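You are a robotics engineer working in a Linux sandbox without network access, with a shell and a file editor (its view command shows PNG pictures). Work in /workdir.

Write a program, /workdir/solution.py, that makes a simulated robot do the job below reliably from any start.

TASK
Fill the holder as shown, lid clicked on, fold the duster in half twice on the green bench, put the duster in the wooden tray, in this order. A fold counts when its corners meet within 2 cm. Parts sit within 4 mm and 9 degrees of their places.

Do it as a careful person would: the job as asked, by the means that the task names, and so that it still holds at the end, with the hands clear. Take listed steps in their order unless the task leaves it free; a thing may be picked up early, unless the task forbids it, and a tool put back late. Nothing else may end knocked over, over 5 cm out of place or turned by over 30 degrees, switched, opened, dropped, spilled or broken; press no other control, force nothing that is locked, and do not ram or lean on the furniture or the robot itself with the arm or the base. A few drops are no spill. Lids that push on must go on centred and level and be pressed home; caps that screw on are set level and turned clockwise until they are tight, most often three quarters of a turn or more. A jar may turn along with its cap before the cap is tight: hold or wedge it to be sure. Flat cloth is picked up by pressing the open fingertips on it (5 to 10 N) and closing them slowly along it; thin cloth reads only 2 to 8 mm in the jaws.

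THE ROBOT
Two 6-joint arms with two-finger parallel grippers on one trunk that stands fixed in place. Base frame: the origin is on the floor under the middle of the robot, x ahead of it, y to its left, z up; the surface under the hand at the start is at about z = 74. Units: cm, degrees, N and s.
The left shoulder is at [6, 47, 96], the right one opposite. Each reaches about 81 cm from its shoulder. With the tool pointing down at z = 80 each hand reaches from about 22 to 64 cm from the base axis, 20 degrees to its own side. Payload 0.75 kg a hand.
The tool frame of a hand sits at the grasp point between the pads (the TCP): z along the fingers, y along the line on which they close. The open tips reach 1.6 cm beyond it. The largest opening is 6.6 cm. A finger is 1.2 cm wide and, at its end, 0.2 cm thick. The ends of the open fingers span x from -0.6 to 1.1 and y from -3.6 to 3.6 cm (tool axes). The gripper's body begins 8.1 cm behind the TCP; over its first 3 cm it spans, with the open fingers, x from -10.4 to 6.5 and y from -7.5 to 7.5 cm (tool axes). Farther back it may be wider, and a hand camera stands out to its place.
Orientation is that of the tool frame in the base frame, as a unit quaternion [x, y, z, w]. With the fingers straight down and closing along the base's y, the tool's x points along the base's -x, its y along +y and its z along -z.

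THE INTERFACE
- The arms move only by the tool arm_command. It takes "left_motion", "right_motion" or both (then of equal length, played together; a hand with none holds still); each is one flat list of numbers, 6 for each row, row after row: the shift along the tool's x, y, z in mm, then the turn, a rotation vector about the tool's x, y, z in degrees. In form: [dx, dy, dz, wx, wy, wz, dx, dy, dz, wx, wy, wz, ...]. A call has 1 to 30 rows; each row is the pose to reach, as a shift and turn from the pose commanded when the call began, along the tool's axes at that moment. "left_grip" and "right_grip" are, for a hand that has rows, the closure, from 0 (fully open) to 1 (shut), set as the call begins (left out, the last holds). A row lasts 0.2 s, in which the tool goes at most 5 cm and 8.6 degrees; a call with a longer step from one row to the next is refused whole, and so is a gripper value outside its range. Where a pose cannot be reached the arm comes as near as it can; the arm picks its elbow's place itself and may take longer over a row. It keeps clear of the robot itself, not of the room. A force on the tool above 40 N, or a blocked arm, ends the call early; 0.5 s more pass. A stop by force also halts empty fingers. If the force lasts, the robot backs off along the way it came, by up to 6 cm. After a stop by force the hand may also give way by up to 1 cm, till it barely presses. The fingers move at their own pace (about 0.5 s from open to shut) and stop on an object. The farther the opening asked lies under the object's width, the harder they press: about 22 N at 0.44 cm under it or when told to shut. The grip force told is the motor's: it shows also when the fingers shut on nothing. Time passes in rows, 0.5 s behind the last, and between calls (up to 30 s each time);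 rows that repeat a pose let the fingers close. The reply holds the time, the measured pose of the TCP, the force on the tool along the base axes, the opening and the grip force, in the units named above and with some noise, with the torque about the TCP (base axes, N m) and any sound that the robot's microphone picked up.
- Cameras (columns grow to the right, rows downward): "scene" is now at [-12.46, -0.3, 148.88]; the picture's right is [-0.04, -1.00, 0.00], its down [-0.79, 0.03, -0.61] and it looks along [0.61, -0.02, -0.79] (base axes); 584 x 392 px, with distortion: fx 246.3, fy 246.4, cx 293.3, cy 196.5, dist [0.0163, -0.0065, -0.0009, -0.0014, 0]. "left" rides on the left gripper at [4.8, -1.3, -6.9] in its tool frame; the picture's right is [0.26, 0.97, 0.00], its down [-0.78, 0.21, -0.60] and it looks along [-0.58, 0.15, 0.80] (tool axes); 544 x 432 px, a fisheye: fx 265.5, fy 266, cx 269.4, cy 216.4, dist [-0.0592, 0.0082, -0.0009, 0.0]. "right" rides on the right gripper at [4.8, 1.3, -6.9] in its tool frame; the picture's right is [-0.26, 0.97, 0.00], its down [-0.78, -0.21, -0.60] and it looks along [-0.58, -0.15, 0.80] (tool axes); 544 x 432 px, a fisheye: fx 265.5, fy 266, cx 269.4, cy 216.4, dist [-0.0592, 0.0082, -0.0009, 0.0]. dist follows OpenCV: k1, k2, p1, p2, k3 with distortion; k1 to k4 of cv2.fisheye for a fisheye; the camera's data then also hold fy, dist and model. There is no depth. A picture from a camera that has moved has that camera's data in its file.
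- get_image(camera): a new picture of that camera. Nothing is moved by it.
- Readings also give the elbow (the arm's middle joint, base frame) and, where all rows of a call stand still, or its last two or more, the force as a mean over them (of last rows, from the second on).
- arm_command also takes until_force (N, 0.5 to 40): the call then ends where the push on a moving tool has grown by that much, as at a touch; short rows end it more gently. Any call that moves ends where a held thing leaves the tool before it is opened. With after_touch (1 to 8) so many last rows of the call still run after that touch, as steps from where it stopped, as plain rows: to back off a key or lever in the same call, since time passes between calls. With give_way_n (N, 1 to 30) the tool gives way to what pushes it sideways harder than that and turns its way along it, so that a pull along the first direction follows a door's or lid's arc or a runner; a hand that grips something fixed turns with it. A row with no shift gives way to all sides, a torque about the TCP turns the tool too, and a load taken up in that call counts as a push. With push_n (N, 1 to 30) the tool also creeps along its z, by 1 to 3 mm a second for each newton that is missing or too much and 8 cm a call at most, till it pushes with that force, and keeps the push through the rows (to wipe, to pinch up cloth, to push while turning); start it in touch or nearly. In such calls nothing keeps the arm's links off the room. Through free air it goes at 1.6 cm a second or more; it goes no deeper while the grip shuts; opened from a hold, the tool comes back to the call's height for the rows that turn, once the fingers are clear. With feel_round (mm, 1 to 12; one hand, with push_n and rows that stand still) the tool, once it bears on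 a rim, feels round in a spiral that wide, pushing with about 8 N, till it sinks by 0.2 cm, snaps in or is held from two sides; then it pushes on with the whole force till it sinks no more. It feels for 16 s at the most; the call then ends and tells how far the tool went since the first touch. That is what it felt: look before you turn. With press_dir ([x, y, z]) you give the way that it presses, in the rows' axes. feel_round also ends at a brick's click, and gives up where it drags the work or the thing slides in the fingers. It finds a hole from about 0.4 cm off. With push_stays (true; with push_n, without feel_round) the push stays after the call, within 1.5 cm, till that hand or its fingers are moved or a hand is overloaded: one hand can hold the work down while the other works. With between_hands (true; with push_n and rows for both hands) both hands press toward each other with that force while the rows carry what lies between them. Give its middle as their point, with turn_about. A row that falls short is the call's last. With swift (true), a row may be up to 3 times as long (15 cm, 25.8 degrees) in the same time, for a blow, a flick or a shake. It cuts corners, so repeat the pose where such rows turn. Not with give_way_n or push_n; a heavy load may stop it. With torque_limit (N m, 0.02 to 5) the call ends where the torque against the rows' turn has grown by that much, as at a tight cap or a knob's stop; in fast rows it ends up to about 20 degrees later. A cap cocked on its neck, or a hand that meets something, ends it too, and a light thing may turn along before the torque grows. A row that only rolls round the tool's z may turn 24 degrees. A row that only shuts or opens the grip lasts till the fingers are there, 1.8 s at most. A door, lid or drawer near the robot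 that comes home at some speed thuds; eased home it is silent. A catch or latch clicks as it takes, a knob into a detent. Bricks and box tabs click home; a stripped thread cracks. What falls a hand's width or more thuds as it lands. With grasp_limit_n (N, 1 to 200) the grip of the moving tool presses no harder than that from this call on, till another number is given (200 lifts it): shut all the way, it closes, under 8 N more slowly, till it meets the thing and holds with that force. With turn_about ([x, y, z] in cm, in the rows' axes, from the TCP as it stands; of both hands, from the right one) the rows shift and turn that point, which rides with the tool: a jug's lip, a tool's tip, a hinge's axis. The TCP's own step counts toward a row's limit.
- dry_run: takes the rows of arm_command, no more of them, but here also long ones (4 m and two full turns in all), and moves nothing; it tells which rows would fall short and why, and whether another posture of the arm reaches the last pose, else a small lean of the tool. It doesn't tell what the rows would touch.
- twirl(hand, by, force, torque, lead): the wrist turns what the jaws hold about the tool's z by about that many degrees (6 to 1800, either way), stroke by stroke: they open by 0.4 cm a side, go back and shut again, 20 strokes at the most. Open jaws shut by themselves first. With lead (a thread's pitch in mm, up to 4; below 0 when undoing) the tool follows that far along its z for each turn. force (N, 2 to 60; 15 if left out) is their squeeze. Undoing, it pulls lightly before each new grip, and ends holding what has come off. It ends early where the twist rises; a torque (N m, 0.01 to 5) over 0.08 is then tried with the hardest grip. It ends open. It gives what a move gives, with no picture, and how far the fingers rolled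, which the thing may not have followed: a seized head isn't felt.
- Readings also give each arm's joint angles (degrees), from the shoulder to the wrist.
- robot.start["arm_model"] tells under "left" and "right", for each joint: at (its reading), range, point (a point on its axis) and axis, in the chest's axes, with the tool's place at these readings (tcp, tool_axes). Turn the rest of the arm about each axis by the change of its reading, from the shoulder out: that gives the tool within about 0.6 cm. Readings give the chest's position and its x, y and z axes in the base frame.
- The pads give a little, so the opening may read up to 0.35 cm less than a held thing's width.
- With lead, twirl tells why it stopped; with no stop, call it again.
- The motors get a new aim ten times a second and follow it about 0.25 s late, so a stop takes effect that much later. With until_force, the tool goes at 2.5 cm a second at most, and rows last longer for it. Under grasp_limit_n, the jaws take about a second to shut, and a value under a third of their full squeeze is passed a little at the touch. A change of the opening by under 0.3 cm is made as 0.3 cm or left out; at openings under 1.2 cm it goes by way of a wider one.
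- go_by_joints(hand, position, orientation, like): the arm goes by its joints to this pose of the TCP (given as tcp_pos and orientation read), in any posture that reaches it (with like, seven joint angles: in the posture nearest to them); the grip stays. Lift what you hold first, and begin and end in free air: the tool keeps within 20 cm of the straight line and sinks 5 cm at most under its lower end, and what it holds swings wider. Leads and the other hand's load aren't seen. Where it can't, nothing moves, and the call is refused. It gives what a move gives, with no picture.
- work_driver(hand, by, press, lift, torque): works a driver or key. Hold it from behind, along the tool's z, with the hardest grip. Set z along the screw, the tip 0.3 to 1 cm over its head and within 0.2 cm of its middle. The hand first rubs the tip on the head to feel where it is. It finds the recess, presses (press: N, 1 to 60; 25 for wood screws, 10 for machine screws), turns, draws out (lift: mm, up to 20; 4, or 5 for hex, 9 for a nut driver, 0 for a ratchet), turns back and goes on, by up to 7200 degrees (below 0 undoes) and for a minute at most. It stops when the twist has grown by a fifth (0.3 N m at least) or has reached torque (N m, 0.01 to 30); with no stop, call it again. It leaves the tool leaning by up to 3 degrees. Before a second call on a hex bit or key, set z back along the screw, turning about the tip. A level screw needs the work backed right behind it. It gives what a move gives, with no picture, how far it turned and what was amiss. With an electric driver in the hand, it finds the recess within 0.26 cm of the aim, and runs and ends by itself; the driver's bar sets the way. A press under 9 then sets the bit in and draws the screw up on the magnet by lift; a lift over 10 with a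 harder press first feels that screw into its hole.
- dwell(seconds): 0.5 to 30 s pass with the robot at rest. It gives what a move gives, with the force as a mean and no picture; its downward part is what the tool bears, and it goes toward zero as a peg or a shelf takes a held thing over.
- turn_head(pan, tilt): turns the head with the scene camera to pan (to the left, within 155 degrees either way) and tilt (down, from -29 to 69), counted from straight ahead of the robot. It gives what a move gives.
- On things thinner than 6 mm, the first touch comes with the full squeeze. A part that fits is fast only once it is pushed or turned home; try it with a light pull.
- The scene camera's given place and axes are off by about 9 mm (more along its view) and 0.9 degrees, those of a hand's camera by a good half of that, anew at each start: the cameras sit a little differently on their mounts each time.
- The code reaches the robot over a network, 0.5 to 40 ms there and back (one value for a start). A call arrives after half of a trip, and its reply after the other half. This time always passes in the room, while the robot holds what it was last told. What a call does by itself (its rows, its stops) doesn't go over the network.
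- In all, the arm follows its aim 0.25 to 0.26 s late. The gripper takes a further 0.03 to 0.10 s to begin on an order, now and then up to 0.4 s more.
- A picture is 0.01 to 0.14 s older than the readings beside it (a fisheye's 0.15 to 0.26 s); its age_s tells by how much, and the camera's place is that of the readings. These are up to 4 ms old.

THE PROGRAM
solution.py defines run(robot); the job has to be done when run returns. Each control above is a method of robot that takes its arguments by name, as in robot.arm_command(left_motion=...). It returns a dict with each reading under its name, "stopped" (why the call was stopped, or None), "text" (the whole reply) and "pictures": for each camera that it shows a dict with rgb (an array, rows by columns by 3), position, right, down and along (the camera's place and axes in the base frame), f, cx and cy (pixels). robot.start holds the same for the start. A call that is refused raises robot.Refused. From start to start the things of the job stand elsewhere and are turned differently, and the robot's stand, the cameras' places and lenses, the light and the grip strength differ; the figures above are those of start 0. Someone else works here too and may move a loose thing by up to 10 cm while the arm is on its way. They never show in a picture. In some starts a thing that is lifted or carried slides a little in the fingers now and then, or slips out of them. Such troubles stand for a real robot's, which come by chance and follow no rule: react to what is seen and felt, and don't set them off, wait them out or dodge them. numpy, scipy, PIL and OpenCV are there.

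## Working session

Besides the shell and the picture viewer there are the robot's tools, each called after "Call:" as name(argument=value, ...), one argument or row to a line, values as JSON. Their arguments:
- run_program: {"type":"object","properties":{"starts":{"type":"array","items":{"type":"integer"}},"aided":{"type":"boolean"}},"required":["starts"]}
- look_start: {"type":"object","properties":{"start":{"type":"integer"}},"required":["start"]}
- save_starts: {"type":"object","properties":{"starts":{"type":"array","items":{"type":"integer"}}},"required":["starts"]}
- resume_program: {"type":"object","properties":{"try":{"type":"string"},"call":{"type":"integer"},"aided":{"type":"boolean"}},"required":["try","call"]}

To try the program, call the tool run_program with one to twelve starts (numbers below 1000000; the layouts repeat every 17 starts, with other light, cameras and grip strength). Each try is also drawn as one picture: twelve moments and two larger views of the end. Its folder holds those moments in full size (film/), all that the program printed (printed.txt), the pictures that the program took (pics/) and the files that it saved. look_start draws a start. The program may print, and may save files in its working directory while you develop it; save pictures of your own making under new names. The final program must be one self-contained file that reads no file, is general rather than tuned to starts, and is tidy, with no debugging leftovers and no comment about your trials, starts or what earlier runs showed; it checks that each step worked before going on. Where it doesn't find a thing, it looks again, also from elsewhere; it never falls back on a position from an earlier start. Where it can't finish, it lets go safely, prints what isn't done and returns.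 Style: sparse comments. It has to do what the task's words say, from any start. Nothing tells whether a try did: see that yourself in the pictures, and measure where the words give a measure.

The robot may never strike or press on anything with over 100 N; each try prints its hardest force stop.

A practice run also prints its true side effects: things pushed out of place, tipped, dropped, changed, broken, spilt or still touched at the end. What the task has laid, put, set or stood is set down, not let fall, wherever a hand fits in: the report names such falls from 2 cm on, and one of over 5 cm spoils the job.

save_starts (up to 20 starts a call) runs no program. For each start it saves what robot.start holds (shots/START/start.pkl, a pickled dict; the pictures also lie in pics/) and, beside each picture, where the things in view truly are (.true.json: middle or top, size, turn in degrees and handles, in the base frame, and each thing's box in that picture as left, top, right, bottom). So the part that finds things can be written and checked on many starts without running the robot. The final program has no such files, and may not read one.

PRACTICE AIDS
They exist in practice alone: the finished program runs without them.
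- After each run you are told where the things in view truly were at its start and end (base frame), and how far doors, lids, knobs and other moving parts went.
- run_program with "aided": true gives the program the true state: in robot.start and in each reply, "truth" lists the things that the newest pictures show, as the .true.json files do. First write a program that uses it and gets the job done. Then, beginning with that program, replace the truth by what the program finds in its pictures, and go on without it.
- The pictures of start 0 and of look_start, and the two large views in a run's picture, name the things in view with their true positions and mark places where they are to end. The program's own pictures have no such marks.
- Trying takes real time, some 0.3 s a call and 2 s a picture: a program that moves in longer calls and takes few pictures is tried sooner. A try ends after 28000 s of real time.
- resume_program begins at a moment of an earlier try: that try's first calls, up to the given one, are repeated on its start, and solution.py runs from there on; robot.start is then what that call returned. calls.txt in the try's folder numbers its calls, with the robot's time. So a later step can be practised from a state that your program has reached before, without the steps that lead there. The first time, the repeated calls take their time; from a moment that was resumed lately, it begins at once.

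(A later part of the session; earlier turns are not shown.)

```bash
cd /workdir && wc -l src/*.py && cat mk.sh && cat src/fold.py
```

```text
   219 src/cell.py
    82 src/cloth.py
    53 src/cloth_old.py
   293 src/core.py
    88 src/dev.py
    25 src/e1.py
    16 src/e10.py
    33 src/e11.py
    29 src/e12.py
    51 src/e13.py
    55 src/e14.py
    21 src/e14_.py
    68 src/e15.py
    34 src/e15_.py
    75 src/e16.py
    13 src/e16_.py
     5 src/e17.py
    43 src/e18.py
    45 src/e19.py
    23 src/e2.py
    16 src/e20.py
    29 src/e21.py
    16 src/e22.py
     5 src/e23.py
     5 src/e24.py
    24 src/e3.py
    24 src/e4.py
    43 src/e5.py
    39 src/e6.py
     9 src/e7.py
     7 src/e8.py
    16 src/e9.py
   288 src/fill.py
   317 src/fold.py
   314 src/fold_049.py
   223 src/fold_old.py
    66 src/g.py
    17 src/main.py
   101 src/survey.py
    19 src/t_all.py
    78 src/t_c.py
    21 src/t_cal.py
    40 src/t_cloth1.py
    16 src/t_fill.py
    18 src/t_fold.py
    17 src/t_hand.py
    24 src/t_model.py
    22 src/t_mot.py
    62 src/tow_t.py
   523 src/vision.py
  3670 total
cd /workdir/src; cat core.py vision.py survey.py cell.py fill.py cloth.py fold.py main.py dev.py $1.py > ../solution.py; cd ..; python -c "import solution"


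PINCH = 4.5
INSET = 2.3
LOOKOUT = Pose(-10.5 * UP)
LEANS = (0, 10, -10, 18, -18, 25, -25, 32, -32, 38, -38, 44, -44)
NEAREST = 21.5


def crease_between(left, right):
    """The frame of a fold line: midway between the spots, its y toward the left hand's."""
    return standing(*(left + right)[:2] / 2, heading(left - right) - 90)


def pinch_spots(edges, first=3.0):
    a, b = (edge.mean(0) for edge in edges)
    return np.array([a + first * unit(b - a), b + 3.0 * unit(a - b)])


def extents(corners):
    """The outline's length ahead and across."""
    sides = np.linalg.norm(corners - np.roll(corners, 1, 0), axis=1)
    return sides[::2].mean(), sides[1::2].mean()


class Folder:
    def __init__(self, cell):
        self.cell, self.rig = cell, cell.rig
        self.left, self.right = self.arms = cell.rig.arms
        self.hand = hand_points(PINCH)
        self.side = self.brink = self.view = self.packet = None
        self.heeled, self.horn = None, -1

    # ------------------------------------------------------------ planning

    def is_free(self, frame, xs, ys):
        """Whether this rectangle lies on the bench, clear of what stands there."""
        spots = frame(lattice(xs, ys, [0.0], 1.0))
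        bench = sample(self.view.likeness("green yellow straw"), self.view.project(spots))
        near = spots[:, 0] < spots[:, 0].min() + 4
        return (bench[near] > 0.3).mean() > 0.97 and self.cell.clearance([Pose(1.5 * UP)], spots) > 0.8

    def grips(self, arm, spot, frames, ways, *without):
        """Those ways (lean and yaw) to hold the fingertips at spot that the arm can keep through the frames."""
        body = self.hand[self.hand[:, 2] < -6]
        for lean, yaw in ways:
            tool = fingertips(spot, downward(yaw, lean))
            poses = [frames[0] @ tool @ LOOKOUT] + [frame @ tool for frame in frames]
            if tool(body)[:, 2].min() > 1.3 and arm.spans(poses) and \
                    all(self.cell.clearance([pose], self.hand, *without) > 1.3 for pose in poses) and arm.keeps_to(poses):
                yield tool

    def stations(self, crease, landing):
        """The frames that the fold line passes from the bench up, round and down again."""
        drop = self.side / 2 - 2
        # The hem is drawn over the bench's edge, or else swept along the bench, so that all layers lie taut.
        x, z = (self.brink - 3, drop - 5) if self.brink - 2 > NEAREST else (NEAREST, drop + 0.8)
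        start, end = np.array([x - landing.p[0], 0, z]), np.array([drop - 2, 0, 4.0])
        way = [landing @ Pose(start + (end - start) * (t, 0, t ** 1.8)) for t in np.linspace(0, 1, 5)]
        way.insert(0, way[0].at_height(BENCH + drop + 2.8))
        top = crease.shifted(4 * unit((way[0].p - crease.p) * (1, 1, 0))).at_height(way[0].p[2])
        return [crease, crease.shifted(6 * UP), top] + [top.toward(way[0], share) for share in (0.25, 0.5, 0.75)] + way

    def plan_hands(self, spots, frames, heeled=None):
        """Tool poses at two spots that keep the hands within reach and clear of each other through the frames."""
        ways = [itertools.product((25, 32, 18), [yaw]) if arm is heeled else itertools.product(LEANS, (yaw, -yaw))
                for arm, yaw in zip(self.arms, (-90, 90))]
        options = [self.grips(arm, spot, frames, way) for arm, spot, way in zip(self.arms, frames[0].inverse()(spots), ways)]
        firsts = [next(choices, None) for choices in options]
        if not all(firsts):
            return None
        options = [[first, *itertools.islice(choices, 8)] for first, choices in zip(firsts, options)]
        for ranks in sorted(itertools.product(*(range(len(choices)) for choices in options)), key=sum):
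            pair = [choices[rank] for choices, rank in zip(options, ranks)]
            clouds = [[(tool @ back)(self.hand) for tool in pair] for back in (Pose(), LOOKOUT)]
            if all(cKDTree(a).query(b, distance_upper_bound=3.0)[0].min() > 3.0 for a, b in clouds):
                return {arm: frames[0] @ tool for arm, tool in zip(self.arms, pair)}

    def plan_fold(self, spots, landing, heeled=None):
        return self.plan_hands(spots, self.stations(crease_between(*spots), landing), heeled)

    def plan_second(self, near, far, horns=(-1, 1)):
        """For a strip with these long edges: the side that its spine ends on, the landing and the hands."""
        spots, quarter = pinch_spots([near, far], 0.5), self.side / 4
        for horn in horns:
            heeled = self.arms[::-horn][0]
            if not self.plan_hands(spots[::-horn], [crease_between(*spots[::-horn])], heeled):
                continue
            for landing in (standing(near.mean(0)[0] + dx, y) for dx in (0, 2) for y in (5 * horn, 8 * horn, 2 * horn, -horn)):
                if self.is_free(landing, (-2, 2 * quarter + 1), (-quarter - 1, quarter + 1)):
                    hands = self.plan_fold(spots[::-horn], landing, heeled)
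                    if hands and self.plan_tow(landing @ Pose(quarter * AHEAD), horn * LEFT * (quarter - 2) + quarter * AHEAD):
                        return horn, landing, hands

    def landings(self):
        """Places for the first fold that leave the second one within reach."""
        half = self.side / 2
        places = sorted(itertools.product(np.arange(25, 44, 1.5), np.arange(-13, 13, 1.5)), key=lambda p: np.hypot(p[0] - 29.5, p[1] + 5))
        free = [standing(*p) for p in places if self.is_free(standing(*p), (-2, half + 1), (-half - 0.5, half + 0.5))]
        for horn, landing in itertools.product((-1, 1), free):
            # The strip never lands quite where it is meant to.
            strips = [[landing([[dx, half + dy, 0], [dx, dy - half, 0]]) + slip * AHEAD for dx in (0.5, half)] for slip, dy in ((1, -horn), (-0.5, 0))]
            if all(self.plan_second(*strip, (horn,)) for strip in strips):
                yield landing

    def plan_first(self, corners):
        """How far the duster must be drawn in first, the landing and the hands."""
        landings = list(itertools.islice(self.landings(), 3))
        print("landings", [l.p[:2] for l in landings])
        for shift in [0 * AHEAD] + [turn([0, 0, way]) @ AHEAD * far for far in (3, 6, 9, 12) for way in (180, 155, 205, 135, 225)]:
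            moved = corners + shift
            border = np.linspace(moved, np.roll(moved, 1, 0), 20).reshape(-1, 3)
            if shift.any() and (self.cell.clearance([Pose(3 * UP)], border) < 0.5 or not self.is_free(standing(*moved[:2].mean(0)[:2]), (1, 3), (-5, 5))):
                continue
            for landing in landings:
                hands = self.plan_fold(pinch_spots([moved[[0, 3]], moved[[1, 2]]]), landing)
                if hands:
                    return shift, landing, hands
        raise Trouble("the duster lies where the hands can't fold it")

    def plan_tow(self, packet, spot):
        """Tool poses that draw the packet into the tray by a spot on it; it follows like a trailer on its axle."""
        tray = self.cell.tray
        axle = standing(*(-0.16 * (self.side / 2) ** 2 * spot / (spot @ spot))[:2], heading(spot), 0)
        start, t = packet @ axle, np.linspace(0, 1, 25)[:, None]
        goals = [tray.pose @ Pose(R=turn([0, 0, yaw])) @ Pose(-1.3 * AHEAD) @ axle for yaw in range(0, 360, 90)]
        far = np.linalg.norm(goals[0].p - start.p)
        for goal in sorted(goals, key=lambda g: abs(wrap(heading(g.R[:, 0]) - heading(g.p - start.p if far > 12 else start.R[:, 0]))))[:2]:
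            handle = min(8.0, 0.3 * np.linalg.norm(goal.p - start.p))
            knots = np.array([start.p, start.p + handle * start.R[:, 0], goal.p - handle * goal.R[:, 0], goal.p])
            curve = np.hstack([(1 - t) ** 3, 3 * t * (1 - t) ** 2, 3 * t * t * (1 - t), t ** 3]) @ knots
            ways = np.hstack([(1 - t) ** 2, 2 * t * (1 - t), t * t]) @ np.diff(knots, axis=0)
            frames = [standing(*p[:2], heading(way)) @ axle.inverse() for p, way in zip(curve, ways)]
            outside = np.minimum.accumulate([tray.depth_outside(tray.pose.inverse()(frame(spot) + 1.5 * UP)) for frame in frames])
            rises = np.minimum(np.interp(outside, [1, 8], [7, 1.2]), np.interp(np.linalg.norm(curve - goal.p, axis=1), [0, 7], [1.5, 7]))
            frames = [packet] + [frame.shifted(rise * UP) for frame, rise in zip(frames, rises)]
            for tool in self.grips(self.right, spot, frames, itertools.product(LEANS, (90, -90)), tray):
                points = tray.pose.inverse()(np.concatenate([(frame @ tool)(hand_points(2.4)) for frame in frames]))
                if (np.abs(np.abs(points[points[:, 2] < tray.height + 0.8, :2]).max(1) - tray.half[0] + 0.35) > 1.0).all():
                    return frames, tool

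    # ------------------------------------------------------------ handling

    def bear(self, arm, tool, force=7.0):
        """Sets both fingertips on the cloth evenly and presses with the shoulder and elbow, which keeps them level."""
        rig = self.rig
        rig.go(arm, tool.shifted(1.2 * UP), within=0.2)
        if arm.pose.gap(tool)[0] > 2.5:
            raise Setback(f"the {arm.side} hand can't get to the duster")
        goal, trim, extra = tool.shifted(0.2 * UP), np.zeros(6), 1.0
        for attempt in range(7):
            q = arm.posture(goal, arm.q)
            if q is None:
                break
            pose, axes, points = arm.chain(q)
            lever = -np.cross(axes, pose.p - points)[:, 2]
            slack = DEAD_BAND * np.clip(lever / 8, -1, 1)
            lifted = arm.joint_path([goal.shifted(0.3 * UP)], q)[0] - slack
            load = extra * (lever * force / STIFFNESS + slack)
            rig.aim(arm, [lifted + trim] * (2 if attempt else 0) + [q + share * load + trim for share in (0.5, 0.8, 1, 1, 1)])
            tilt = np.degrees(np.arcsin(arm.pose.R[2, 1]))
            if 0.6 * force < arm.force[2] < 1.6 * force and abs(tilt) < 0.22:
                break
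            goal = goal.at_height(arm.pose.p[2])
            extra += 0.2 * (int(arm.force[2] < 0.6 * force) - int(arm.force[2] > 1.6 * force))
            gain = np.cross(axes, tool.R[:, 1])[:, 2] * (0, 0, 0, 1, 1, 0)
            trim -= 0.8 * tilt * gain / (gain @ gain)
        print('   bear', attempt, arm.pose.p - tool.p, 'tilt', tilt, 'F', arm.force)

    def sides(self, outline, middle, across):
        ends = [outline.crossing(middle, way) for way in (-across, across)]
        if any(end is None for end in ends):
            raise Setback("the duster's sides are not to be seen")
        return np.array(ends)

    def aim_at(self, arm, tool, edge, inward, depth):
        """The tool near an edge, midway between the borders on both sides as they run at that depth."""
        view = self.cell.look(arm)
        outline = Outline(view, self.cell.clutter())
        ends = self.sides(outline, edge.mean(0) + depth * inward, np.cross(UP, inward))
        rim = outline.crossing(ends.mean(0), -inward, 2.5)
        if rim is None:
            raise Setback("the duster's edge is not to be seen")
        print(" ", arm.side, "ends", np.ravel(ends)[[0, 1, 3, 4]], np.linalg.norm(ends[1] - ends[0]), "rim", rim[:2])
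        if arm is not self.heeled:
            return fingertips(rim + INSET * inward, tool.R)
        # At the open edge only the lower layer, which juts out, is pinched; the upper one rides on it.
        frame = standing(*rim[:2], heading(inward))
        lower, upper = layer_edges(view, frame, (-PINCH / 2, PINCH / 2))
        depths = lower + np.clip((upper - lower - 0.1) / 2, 0.3, 0.7)
        print("  band", lower, upper - lower)
        R = turn([0, 0, np.clip(np.degrees((depths[0] - depths[1]) / PINCH), -4, 4)]) @ tool.R
        return Pose(frame(depths.mean() * AHEAD) - R @ HEEL, R)

    def hover(self, tools):
        """Brings the hands over the duster, the second from its own side."""
        first, second = self.arms
        self.rig.grip(self.arms, PINCH)
        self.cell.travel(first, tools[first], floor=84)
        self.cell.travel(second, tools[second].shifted(-10 * LEFT), floor=84)
        self.rig.go(second, tools[second])

    def withdraw(self):
        self.rig.together({arm: [arm.pose.shifted(8 * UP), arm.pose.shifted(10 * UP + 7 * unit(arm.shoulder * (0, 1, 0)))] for arm in self.arms})
        self.cell.park(*self.arms)

    def draw(self, edge, inward, shift):
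        """Slides the duster by pressing both hands on it behind an edge; tells whether they could reach."""
        across = unit(np.cross(UP, inward))
        across *= np.sign(across[1])
        for depth in (5, 7, 9, 11):
            spots = edge.mean(0) + depth * inward + np.outer((10, -10), across)
            frame = crease_between(*spots)
            hands = self.plan_hands(spots, [frame, frame.shifted(shift), frame.shifted(shift + 10 * UP), frame.shifted(8 * UP)])
            if hands:
                self.hover({arm: tool.shifted(8 * UP) for arm, tool in hands.items()})
                self.rig.together({arm: [tool.shifted(1.5 * UP)] for arm, tool in hands.items()})
                for arm, tool in hands.items():
                    self.bear(arm, tool, 5.0)
                self.rig.together({arm: [arm.pose.shifted(shift * share - 0.4 * UP) for share in (0.1, 1)] for arm in self.arms}, step=0.7, pressing=True)
                SNAP(self, "drawn %s %s" % (self.left.force, self.right.force), ())
                self.withdraw()
                return True

    def fold(self, edges, landing, hands, depths):
        """Pinches the fold line at both ends, lifts till the halves hang together and lays them down."""
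        rig = self.rig
        spots = [hands[arm](FINGERTIP) for arm in self.arms]
        self.hover({arm: hands[arm] @ LOOKOUT for arm in self.arms})
        inwards = [unit(spots[1] - spots[0]), unit(spots[0] - spots[1])]
        tools = {arm: self.aim_at(arm, hands[arm], *row) for arm, *row in zip(self.arms, edges, inwards, depths)}
        crease = crease_between(*(tool(FINGERTIP) for tool in tools.values()))
        rig.together({arm: [tool @ Pose(-2.5 * UP)] for arm, tool in tools.items()})
        for arm in self.arms:
            self.bear(arm, tools[arm])
        if self.heeled: self.cell.look(self.heeled)
        rig.grip(self.arms, 0, grasp_limit_n=30)
        SNAP(self, "pinched", ())
        hands = {arm: crease.inverse() @ tool for arm, tool in tools.items()}
        frames = self.stations(crease, landing)

        def carry(frames):
            reply = rig.together({arm: [frame @ hands[arm] for frame in frames] for arm in self.arms})
            if reply["stopped"] or max(arm.pose.gap(frames[-1] @ hands[arm])[0] for arm in self.arms) > 2 or min(arm.width for arm in self.arms) < 0.08:
                raise Setback("the duster is not in both hands")

        carry([crease.shifted(3 * UP)])
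        if self.heeled: self.cell.look(self.heeled)
        carry(frames[1:-5])
        SNAP(self, "hanging", ())
        carry(frames[-5:])
        rig.grip(self.arms, 3.3)
        self.withdraw()

    def survey(self):
        self.view = self.cell.look()
        self.brink = self.brink or bench_edge(self.view)
        outline = Outline(self.view, self.cell.clutter())
        SNAP(self, "outline %s area %.0f ext %.1f %.1f\n    true" % (outline.corners[:, :2].round(1).tolist(), outline.area, *extents(outline.corners)), ())
        return outline.corners

    def fold_first(self):
        self.rig.call("turn_head", pan=0, tilt=52)
        for attempt in range(4):
            corners = self.survey()
            self.side = self.side or np.mean(extents(corners)) + 0.4
            shift, landing, hands = self.plan_first(corners)
            print("plan", shift, landing.p, DESC(hands))
            if not shift.any():
                return self.fold([corners[[0, 3]], corners[[1, 2]]], landing, hands, (2.5, 2.5))
            if not self.draw(corners[:2], unit(corners[3] - corners[0]), shift + unit(shift)):
                break
        raise Trouble("the duster can't be drawn within reach")

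    def fold_second(self):
        corners = self.survey()
        plan = self.plan_second(corners[:2], corners[2:])
        if not plan:
            raise Trouble("the folded duster lies where the hands can't fold it again")
        self.horn, landing, hands = plan
        print("plan", self.horn, landing.p, DESC(hands))
        self.heeled = self.arms[::-self.horn][0]
        self.fold([corners[:2], corners[2:]][::-self.horn], landing, hands, (2.0, 6.5)[::-self.horn])
        self.packet = landing @ Pose(self.side / 4 * AHEAD)

    def stow(self):
        cell, rig, arm = self.cell, self.rig, self.right
        corners = self.survey()
        sides = corners[[3, 2]] - corners[[0, 1]]
        yaw = heading(sides.sum(0) + np.cross(corners[0] + corners[3] - corners[1] - corners[2], UP))
        packet = standing(*corners.mean(0)[:2], heading(self.packet.R[:, 0]) + wrap(yaw - heading(self.packet.R[:, 0]), 90))
        way = packet.R @ (1, self.horn, 0)
        corner = corners[np.argmax(corners @ way)]
        offset = np.array([0.5, -2.0 * self.horn, 0])
        plan = self.plan_tow(packet, packet.inverse()(corner) + offset)
        if not plan:
            raise Trouble("the folded duster lies where the hand can't draw it into the tray")
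        rig.grip(arm, PINCH)
        cell.travel(arm, packet @ plan[1] @ LOOKOUT, floor=82)
        seen = Outline(cell.look(arm), cell.clutter(), BENCH + 1.0).corner(corner, way)
        print("corner", corner, seen, DESC({arm: packet @ plan[1]}))
        if seen is None:
            raise Setback("the duster's corner is not to be seen")
        tool = fingertips(seen + packet.R @ offset + 0.4 * UP, packet.R @ plan[1].R)
        rig.go(arm, tool.shifted(4 * UP), tool, step=1.2, within=0.15)
        rig.grip(arm, 0, grasp_limit_n=30)
        SNAP(self, "horn", ("right",))
        frames, tool = self.plan_tow(packet, packet.inverse()(seen) + offset) or plan
        reply = rig.go(arm, *[frame @ tool for frame in frames[1:]], step=2.0)
        SNAP(self, "towed", ())
        rig.grip(arm, 2.4)
        rig.go(arm, arm.pose.shifted(10 * UP))
        cell.look(arm)
        cell.park(arm)
        rig.call("turn_head", pan=-25, tilt=48)
        corners = self.survey()
        print("in tray", cell.tray.pose.inverse()(corners)[:, :2].round(1).tolist())
```

```bash
cd /workdir && cat src/cloth.py src/main.py src/dev.py
```

```text
# ---------------------------------------------------------------- the duster

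FINGERTIP = np.array([0.3, 0.0, TIP])
HEEL = np.array([0.78, 0.0, TIP])
STIFFNESS = 700.0


class Outline:
    """The duster's border as one view shows it, taken as lying at the height z."""

    def __init__(self, view, others, z=BENCH + 0.15):
        spacing = 0.125 if view.arm else 0.25
        xs, ys = np.arange(12, 90, spacing), np.arange(-76, 42, spacing)
        grid = np.dstack([*np.meshgrid(xs, ys), np.full((len(ys), len(xs)), z)])
        pixels = view.project(grid)
        seen = sample(view.free & (1 - covered(view, others)), pixels, cv2.INTER_NEAREST)
        yellow = seen * sample(view.tones @ np.float32([-0.6, 1, 0]), pixels)
        sure = (yellow > 0.27) & (sample(view.likeness("yellow"), pixels) > 0.5)
        mask = (yellow > 0.15) | (yellow > 0.07) & (sample(view.likeness("sheen"), pixels) > 0.5)
        mask = cv2.morphologyEx(mask.astype(np.uint8), cv2.MORPH_OPEN, np.ones((3, 3), np.uint8))
        count, labels = cv2.connectedComponents(mask)
        votes = np.bincount(labels[sure & (mask > 0)], minlength=count)
        if votes.max() * spacing ** 2 < 15:
            raise Setback("the duster is not to be seen")
        mask = (votes > (0.05 if view.arm else 0.99) * votes.max())[labels].astype(np.uint8)
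        contours = cv2.findContours(mask, cv2.RETR_EXTERNAL, cv2.CHAIN_APPROX_NONE)[0]
        columns, rows = np.vstack(contours)[:, 0].T
        self.points = grid[rows, columns] * (1, 1, 0) + BENCH * UP
        self.clear = cv2.erode(seen, np.ones((7, 7), np.uint8))[rows, columns] > 0
        self.area = sum(cv2.contourArea(contour) for contour in contours) * spacing ** 2
        centre, _, angle = cv2.minAreaRect(self.points[:, :2].astype(np.float32))
        local = standing(*centre, wrap(angle, 90)).inverse()(self.points)
        # Near left, near right, far right, far left.
        self.corners = self.points[[np.argmax(local @ (x, y, 0)) for x, y in ((-1, 1), (-1, -1), (1, -1), (1, 1))]]

    def corner(self, guess, way, reach=5.0):
        """The border's farthest point along way, near guess; None where it is hidden."""
        near = np.flatnonzero(np.linalg.norm(self.points - guess, axis=1) < reach)
        if len(near):
            best = near[np.argmax(self.points[near] @ way)]
            if self.clear[best] and np.linalg.norm(self.points[best] - guess) < reach - 0.3:
                return self.points[best]

    def crossing(self, origin, way, width=1.5):
        """Where a ray from a point inside leaves the border for good; None where that is hidden."""
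        rays = self.points - origin
        along = rays @ way
        near = (np.abs(np.cross(rays, way)[:, 2]) < width) & (along > 0)
        if near.any():
            near &= self.clear & (along > along[near].max() - 1.5)
        return origin + way * np.median(along[near]) if near.sum() > 3 else None


def layer_edges(view, frame, places):
    """How far along the frame's x the lower and the upper layer begin, at these places along its y."""
    step = 0.05
    xs, ys = np.arange(-1.5, 3.5, step), np.arange(-4, 4.01, 0.1)
    pixels = view.project(frame(np.dstack([*np.meshgrid(xs, ys), np.full((len(ys), len(xs)), 0.1)])))
    yellow = sample(view.tones @ np.float32([-0.6, 1, 0]), pixels)
    lower = xs[np.argmax(yellow > 0.5 * np.median(yellow[:, -20:]), 1)]
    lower = np.polyval(np.polyfit(ys, lower, 4), ys)
    # The upper layer's edge shows as a thin dark line.
    light = np.log(sample(view.lens["rgb"][..., :2].astype(np.float32).sum(2), pixels) + 20)
    dark = np.minimum(np.roll(light, 4, 1), np.roll(light, -4, 1)) - light
    dark[(xs < lower[:, None] + 0.3) | (xs > xs[-5])] = 0
    lines = [x + slope * ys for x in xs[20:-15] for slope in np.arange(-0.14, 0.15, 0.02)]
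    scores = [dark[np.arange(len(ys)), np.clip(np.searchsorted(xs, line), 0, len(xs) - 1)].mean() for line in lines]
    upper = lines[np.argmax(scores)] if max(scores) > 0.022 else lower
    return np.interp(places, ys, lower), np.interp(places, ys, upper)


def bench_edge(view):
    """How far ahead the bench begins."""
    xs, ys = np.arange(12, 45, 0.25), np.arange(-20, 16)
    green = sample(view.likeness("green yellow"), view.project(np.dstack([*np.meshgrid(xs, ys), np.full((len(ys), len(xs)), BENCH)])))
    return xs[np.argmax(np.cumsum((0.5 - green).mean(0)))]


def fingertips(spot, R):
    return Pose(spot - R @ FINGERTIP, R)


# ---------------------------------------------------------------- the job

# Where a hand looks from: x, y and z from the landmark, yaw and lean.
RIGHT_AT_TRAY = [(-4, 0, 26, 0, -10), (-4, 10, 22, -40, 0), (-4, -10, 22, 40, 0), (0, 4, 20, -90, 0), (-16, 0, 16, 0, 15), (-4, 18, 16, -80, 20)]
RIGHT_AT_HOLDER = [(-8, -24, 16, 80, 25), (-16, -20, 18, 50, 25)]
LEFT_AT_HOLDER = OVERVIEW + [(-2, -4, 17, 80, 0), (-4, 4, 17, -60, 0)]
LEFT_AT_TRAY = [(-8, 30, 18, -80, 25)]


def prepare(cell):
    rig = cell.rig
    cell.take_stock()
    cell.calibrate(rig.right, (cell.tray, RIGHT_AT_TRAY), (cell.holder, RIGHT_AT_HOLDER))
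    cell.park(rig.right)
    return cell.calibrate(rig.left, (cell.holder, LEFT_AT_HOLDER), (cell.tray, LEFT_AT_TRAY))[:len(LEFT_AT_HOLDER)]


# ---- development only
import pickle, time
STATE = ''
np.set_printoptions(precision=2, suppress=True, linewidth=200)


class Spy:
    def __init__(self, robot):
        self._r = robot; self.start = robot.start; self.Refused = robot.Refused
        self.state = None; self.log = []; self.truth = {}; self.n = 0; self.note(robot.start)

    def note(self, r):
        for t in r.get("truth") or []:
            self.truth[t["name"] + ("_top" if "top" in t else "")] = t

    def __getattr__(self, name):
        def f(**kw):
            r = getattr(self._r, name)(**kw); self.n += 1
            self.note(r)
            self.log.append((name, kw, {k: v for k, v in r.items() if k != "text"}))
            extra = {k: v for k, v in r.items() if v is not None and not k.startswith(("stops so far", "stopped in", "left_", "right_", "chest", "head", "left j", "right j")) and k not in ("t", "text", "truth", "pictures", "taken")}
            if extra: print("   #%d" % self.n, str(extra).replace("the force on the tool changed by as much as was asked", "touch").split("; the commanded")[0].replace("{'stopped': ", ""), extra.get("heard", ""))
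            return r
        return f

    def save(self):
        pickle.dump(dict(start=self.start, log=self.log, state=self.state), open("log.pkl", "wb"))


import builtins
def print(*a, **k):
    with open("debug.txt", "a") as f: builtins.print(*[round(float(x), 2) if isinstance(x, (float, np.floating)) else x for x in a], file=f)
    if a and str(a[0]).startswith(("TROUBLE", "Not done", "Done")): builtins.print(*a)


NAMES = {'tin': 'polish tin', 'lid': 'red lid', 'bottle': 'lemon oil bottle', 'brush': 'round wax brush', 'pale stick': 'pale filler stick', 'dark stick': 'dark filler stick'}


def DEV(f, part):
    T = f.cell.robot.truth
    if NAMES[part.name] not in T or "green bench_top" not in T: return "#%d" % f.cell.robot.n
    t = T[NAMES[part.name]]; b = T["green bench_top"]["top"]
    x, y, _ = Holder.sockets.get(part.name, Holder.sockets["tin"])
    return "#%d true %s tilt %s" % (f.cell.robot.n, np.array(t["centre"]) - [b[0] - 10 + x, b[1] + 34 + y, 74 + part.height / 2], t.get("tilt"))


def dump_state(cell, name="state.pkl"):
    P = lambda p: None if p is None else (p.p, p.R)
    r = cell.rig.call("dwell", seconds=0.5)
    pickle.dump(dict(start=cell.robot.state["start"] if cell.robot.state else cell.robot.start, t=r["t"], key=r["left_tcp_pos"] + r["right_tcp_pos"], n=cell.robot.n, x=cell.survey.x,
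                     arms=[(a.offsets, P(a.eye), a.lag) for a in cell.rig.arms],
                     bodies=[P(b.pose) for b in (cell.holder, cell.tray, cell.leaflet, *cell.parts)]), open(name, "wb"))
    builtins.print("state", name, cell.robot.n)


def load_state(spy, S=None):
    import glob
    now = spy.start
    if S is None and STATE: S = pickle.load(open("/workdir/states/%s.pkl" % STATE, "rb"))
    if S is None:
        all = [pickle.load(open(f, "rb")) for f in glob.glob("/workdir/states/*.pkl")]
        S = min(all, key=lambda S: abs(S["t"] - now["t"]) + np.abs(np.array(S["key"]) - (now["left_tcp_pos"] + now["right_tcp_pos"])).sum())
    spy.start = S["start"]; spy.state = S
    cell = Cell(spy)
    cell.survey = Survey(cell.rig.arms); cell.survey.x = S["x"]
    for a, (o, e, lag) in zip(cell.rig.arms, S["arms"]):
        a.offsets, a.eye, a.lag = o, Pose(*e), lag
        a.read(now)
    for b, p in zip((cell.holder, cell.tray, cell.leaflet, *cell.parts), S["bodies"]):
        b.pose = p and Pose(*p)
    spy.start = now
    return cell


def SNAP(f, tag, cams):
    spy = f.cell.robot
    if "duster" not in spy.truth: return print(spy.n, tag)
    if not tag.startswith("outline"):
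        for c in cams or ("scene",): spy.get_image(camera=c)
    d = spy.truth["duster"]; C = np.array(d["own_corners"]); D = np.linalg.norm(C[:, None] - C, axis=2)
    pairs = min((max(D[0, 3], D[1, 2]), max(D[0, 1], D[2, 3])))
    print(spy.n, tag, str(C.tolist()).replace(", 74.1]", "]").replace(", ", ","), "top", d["top_z"], "w", f.left.width, f.right.width, "pairs %.1f all %.1f" % (pairs, D.max()))


def DESC(hands):
    return [(round(heading(-t.R[:, 0])), round(np.degrees(np.arcsin(-t.R[2, 0])))) for t in hands.values()]
```

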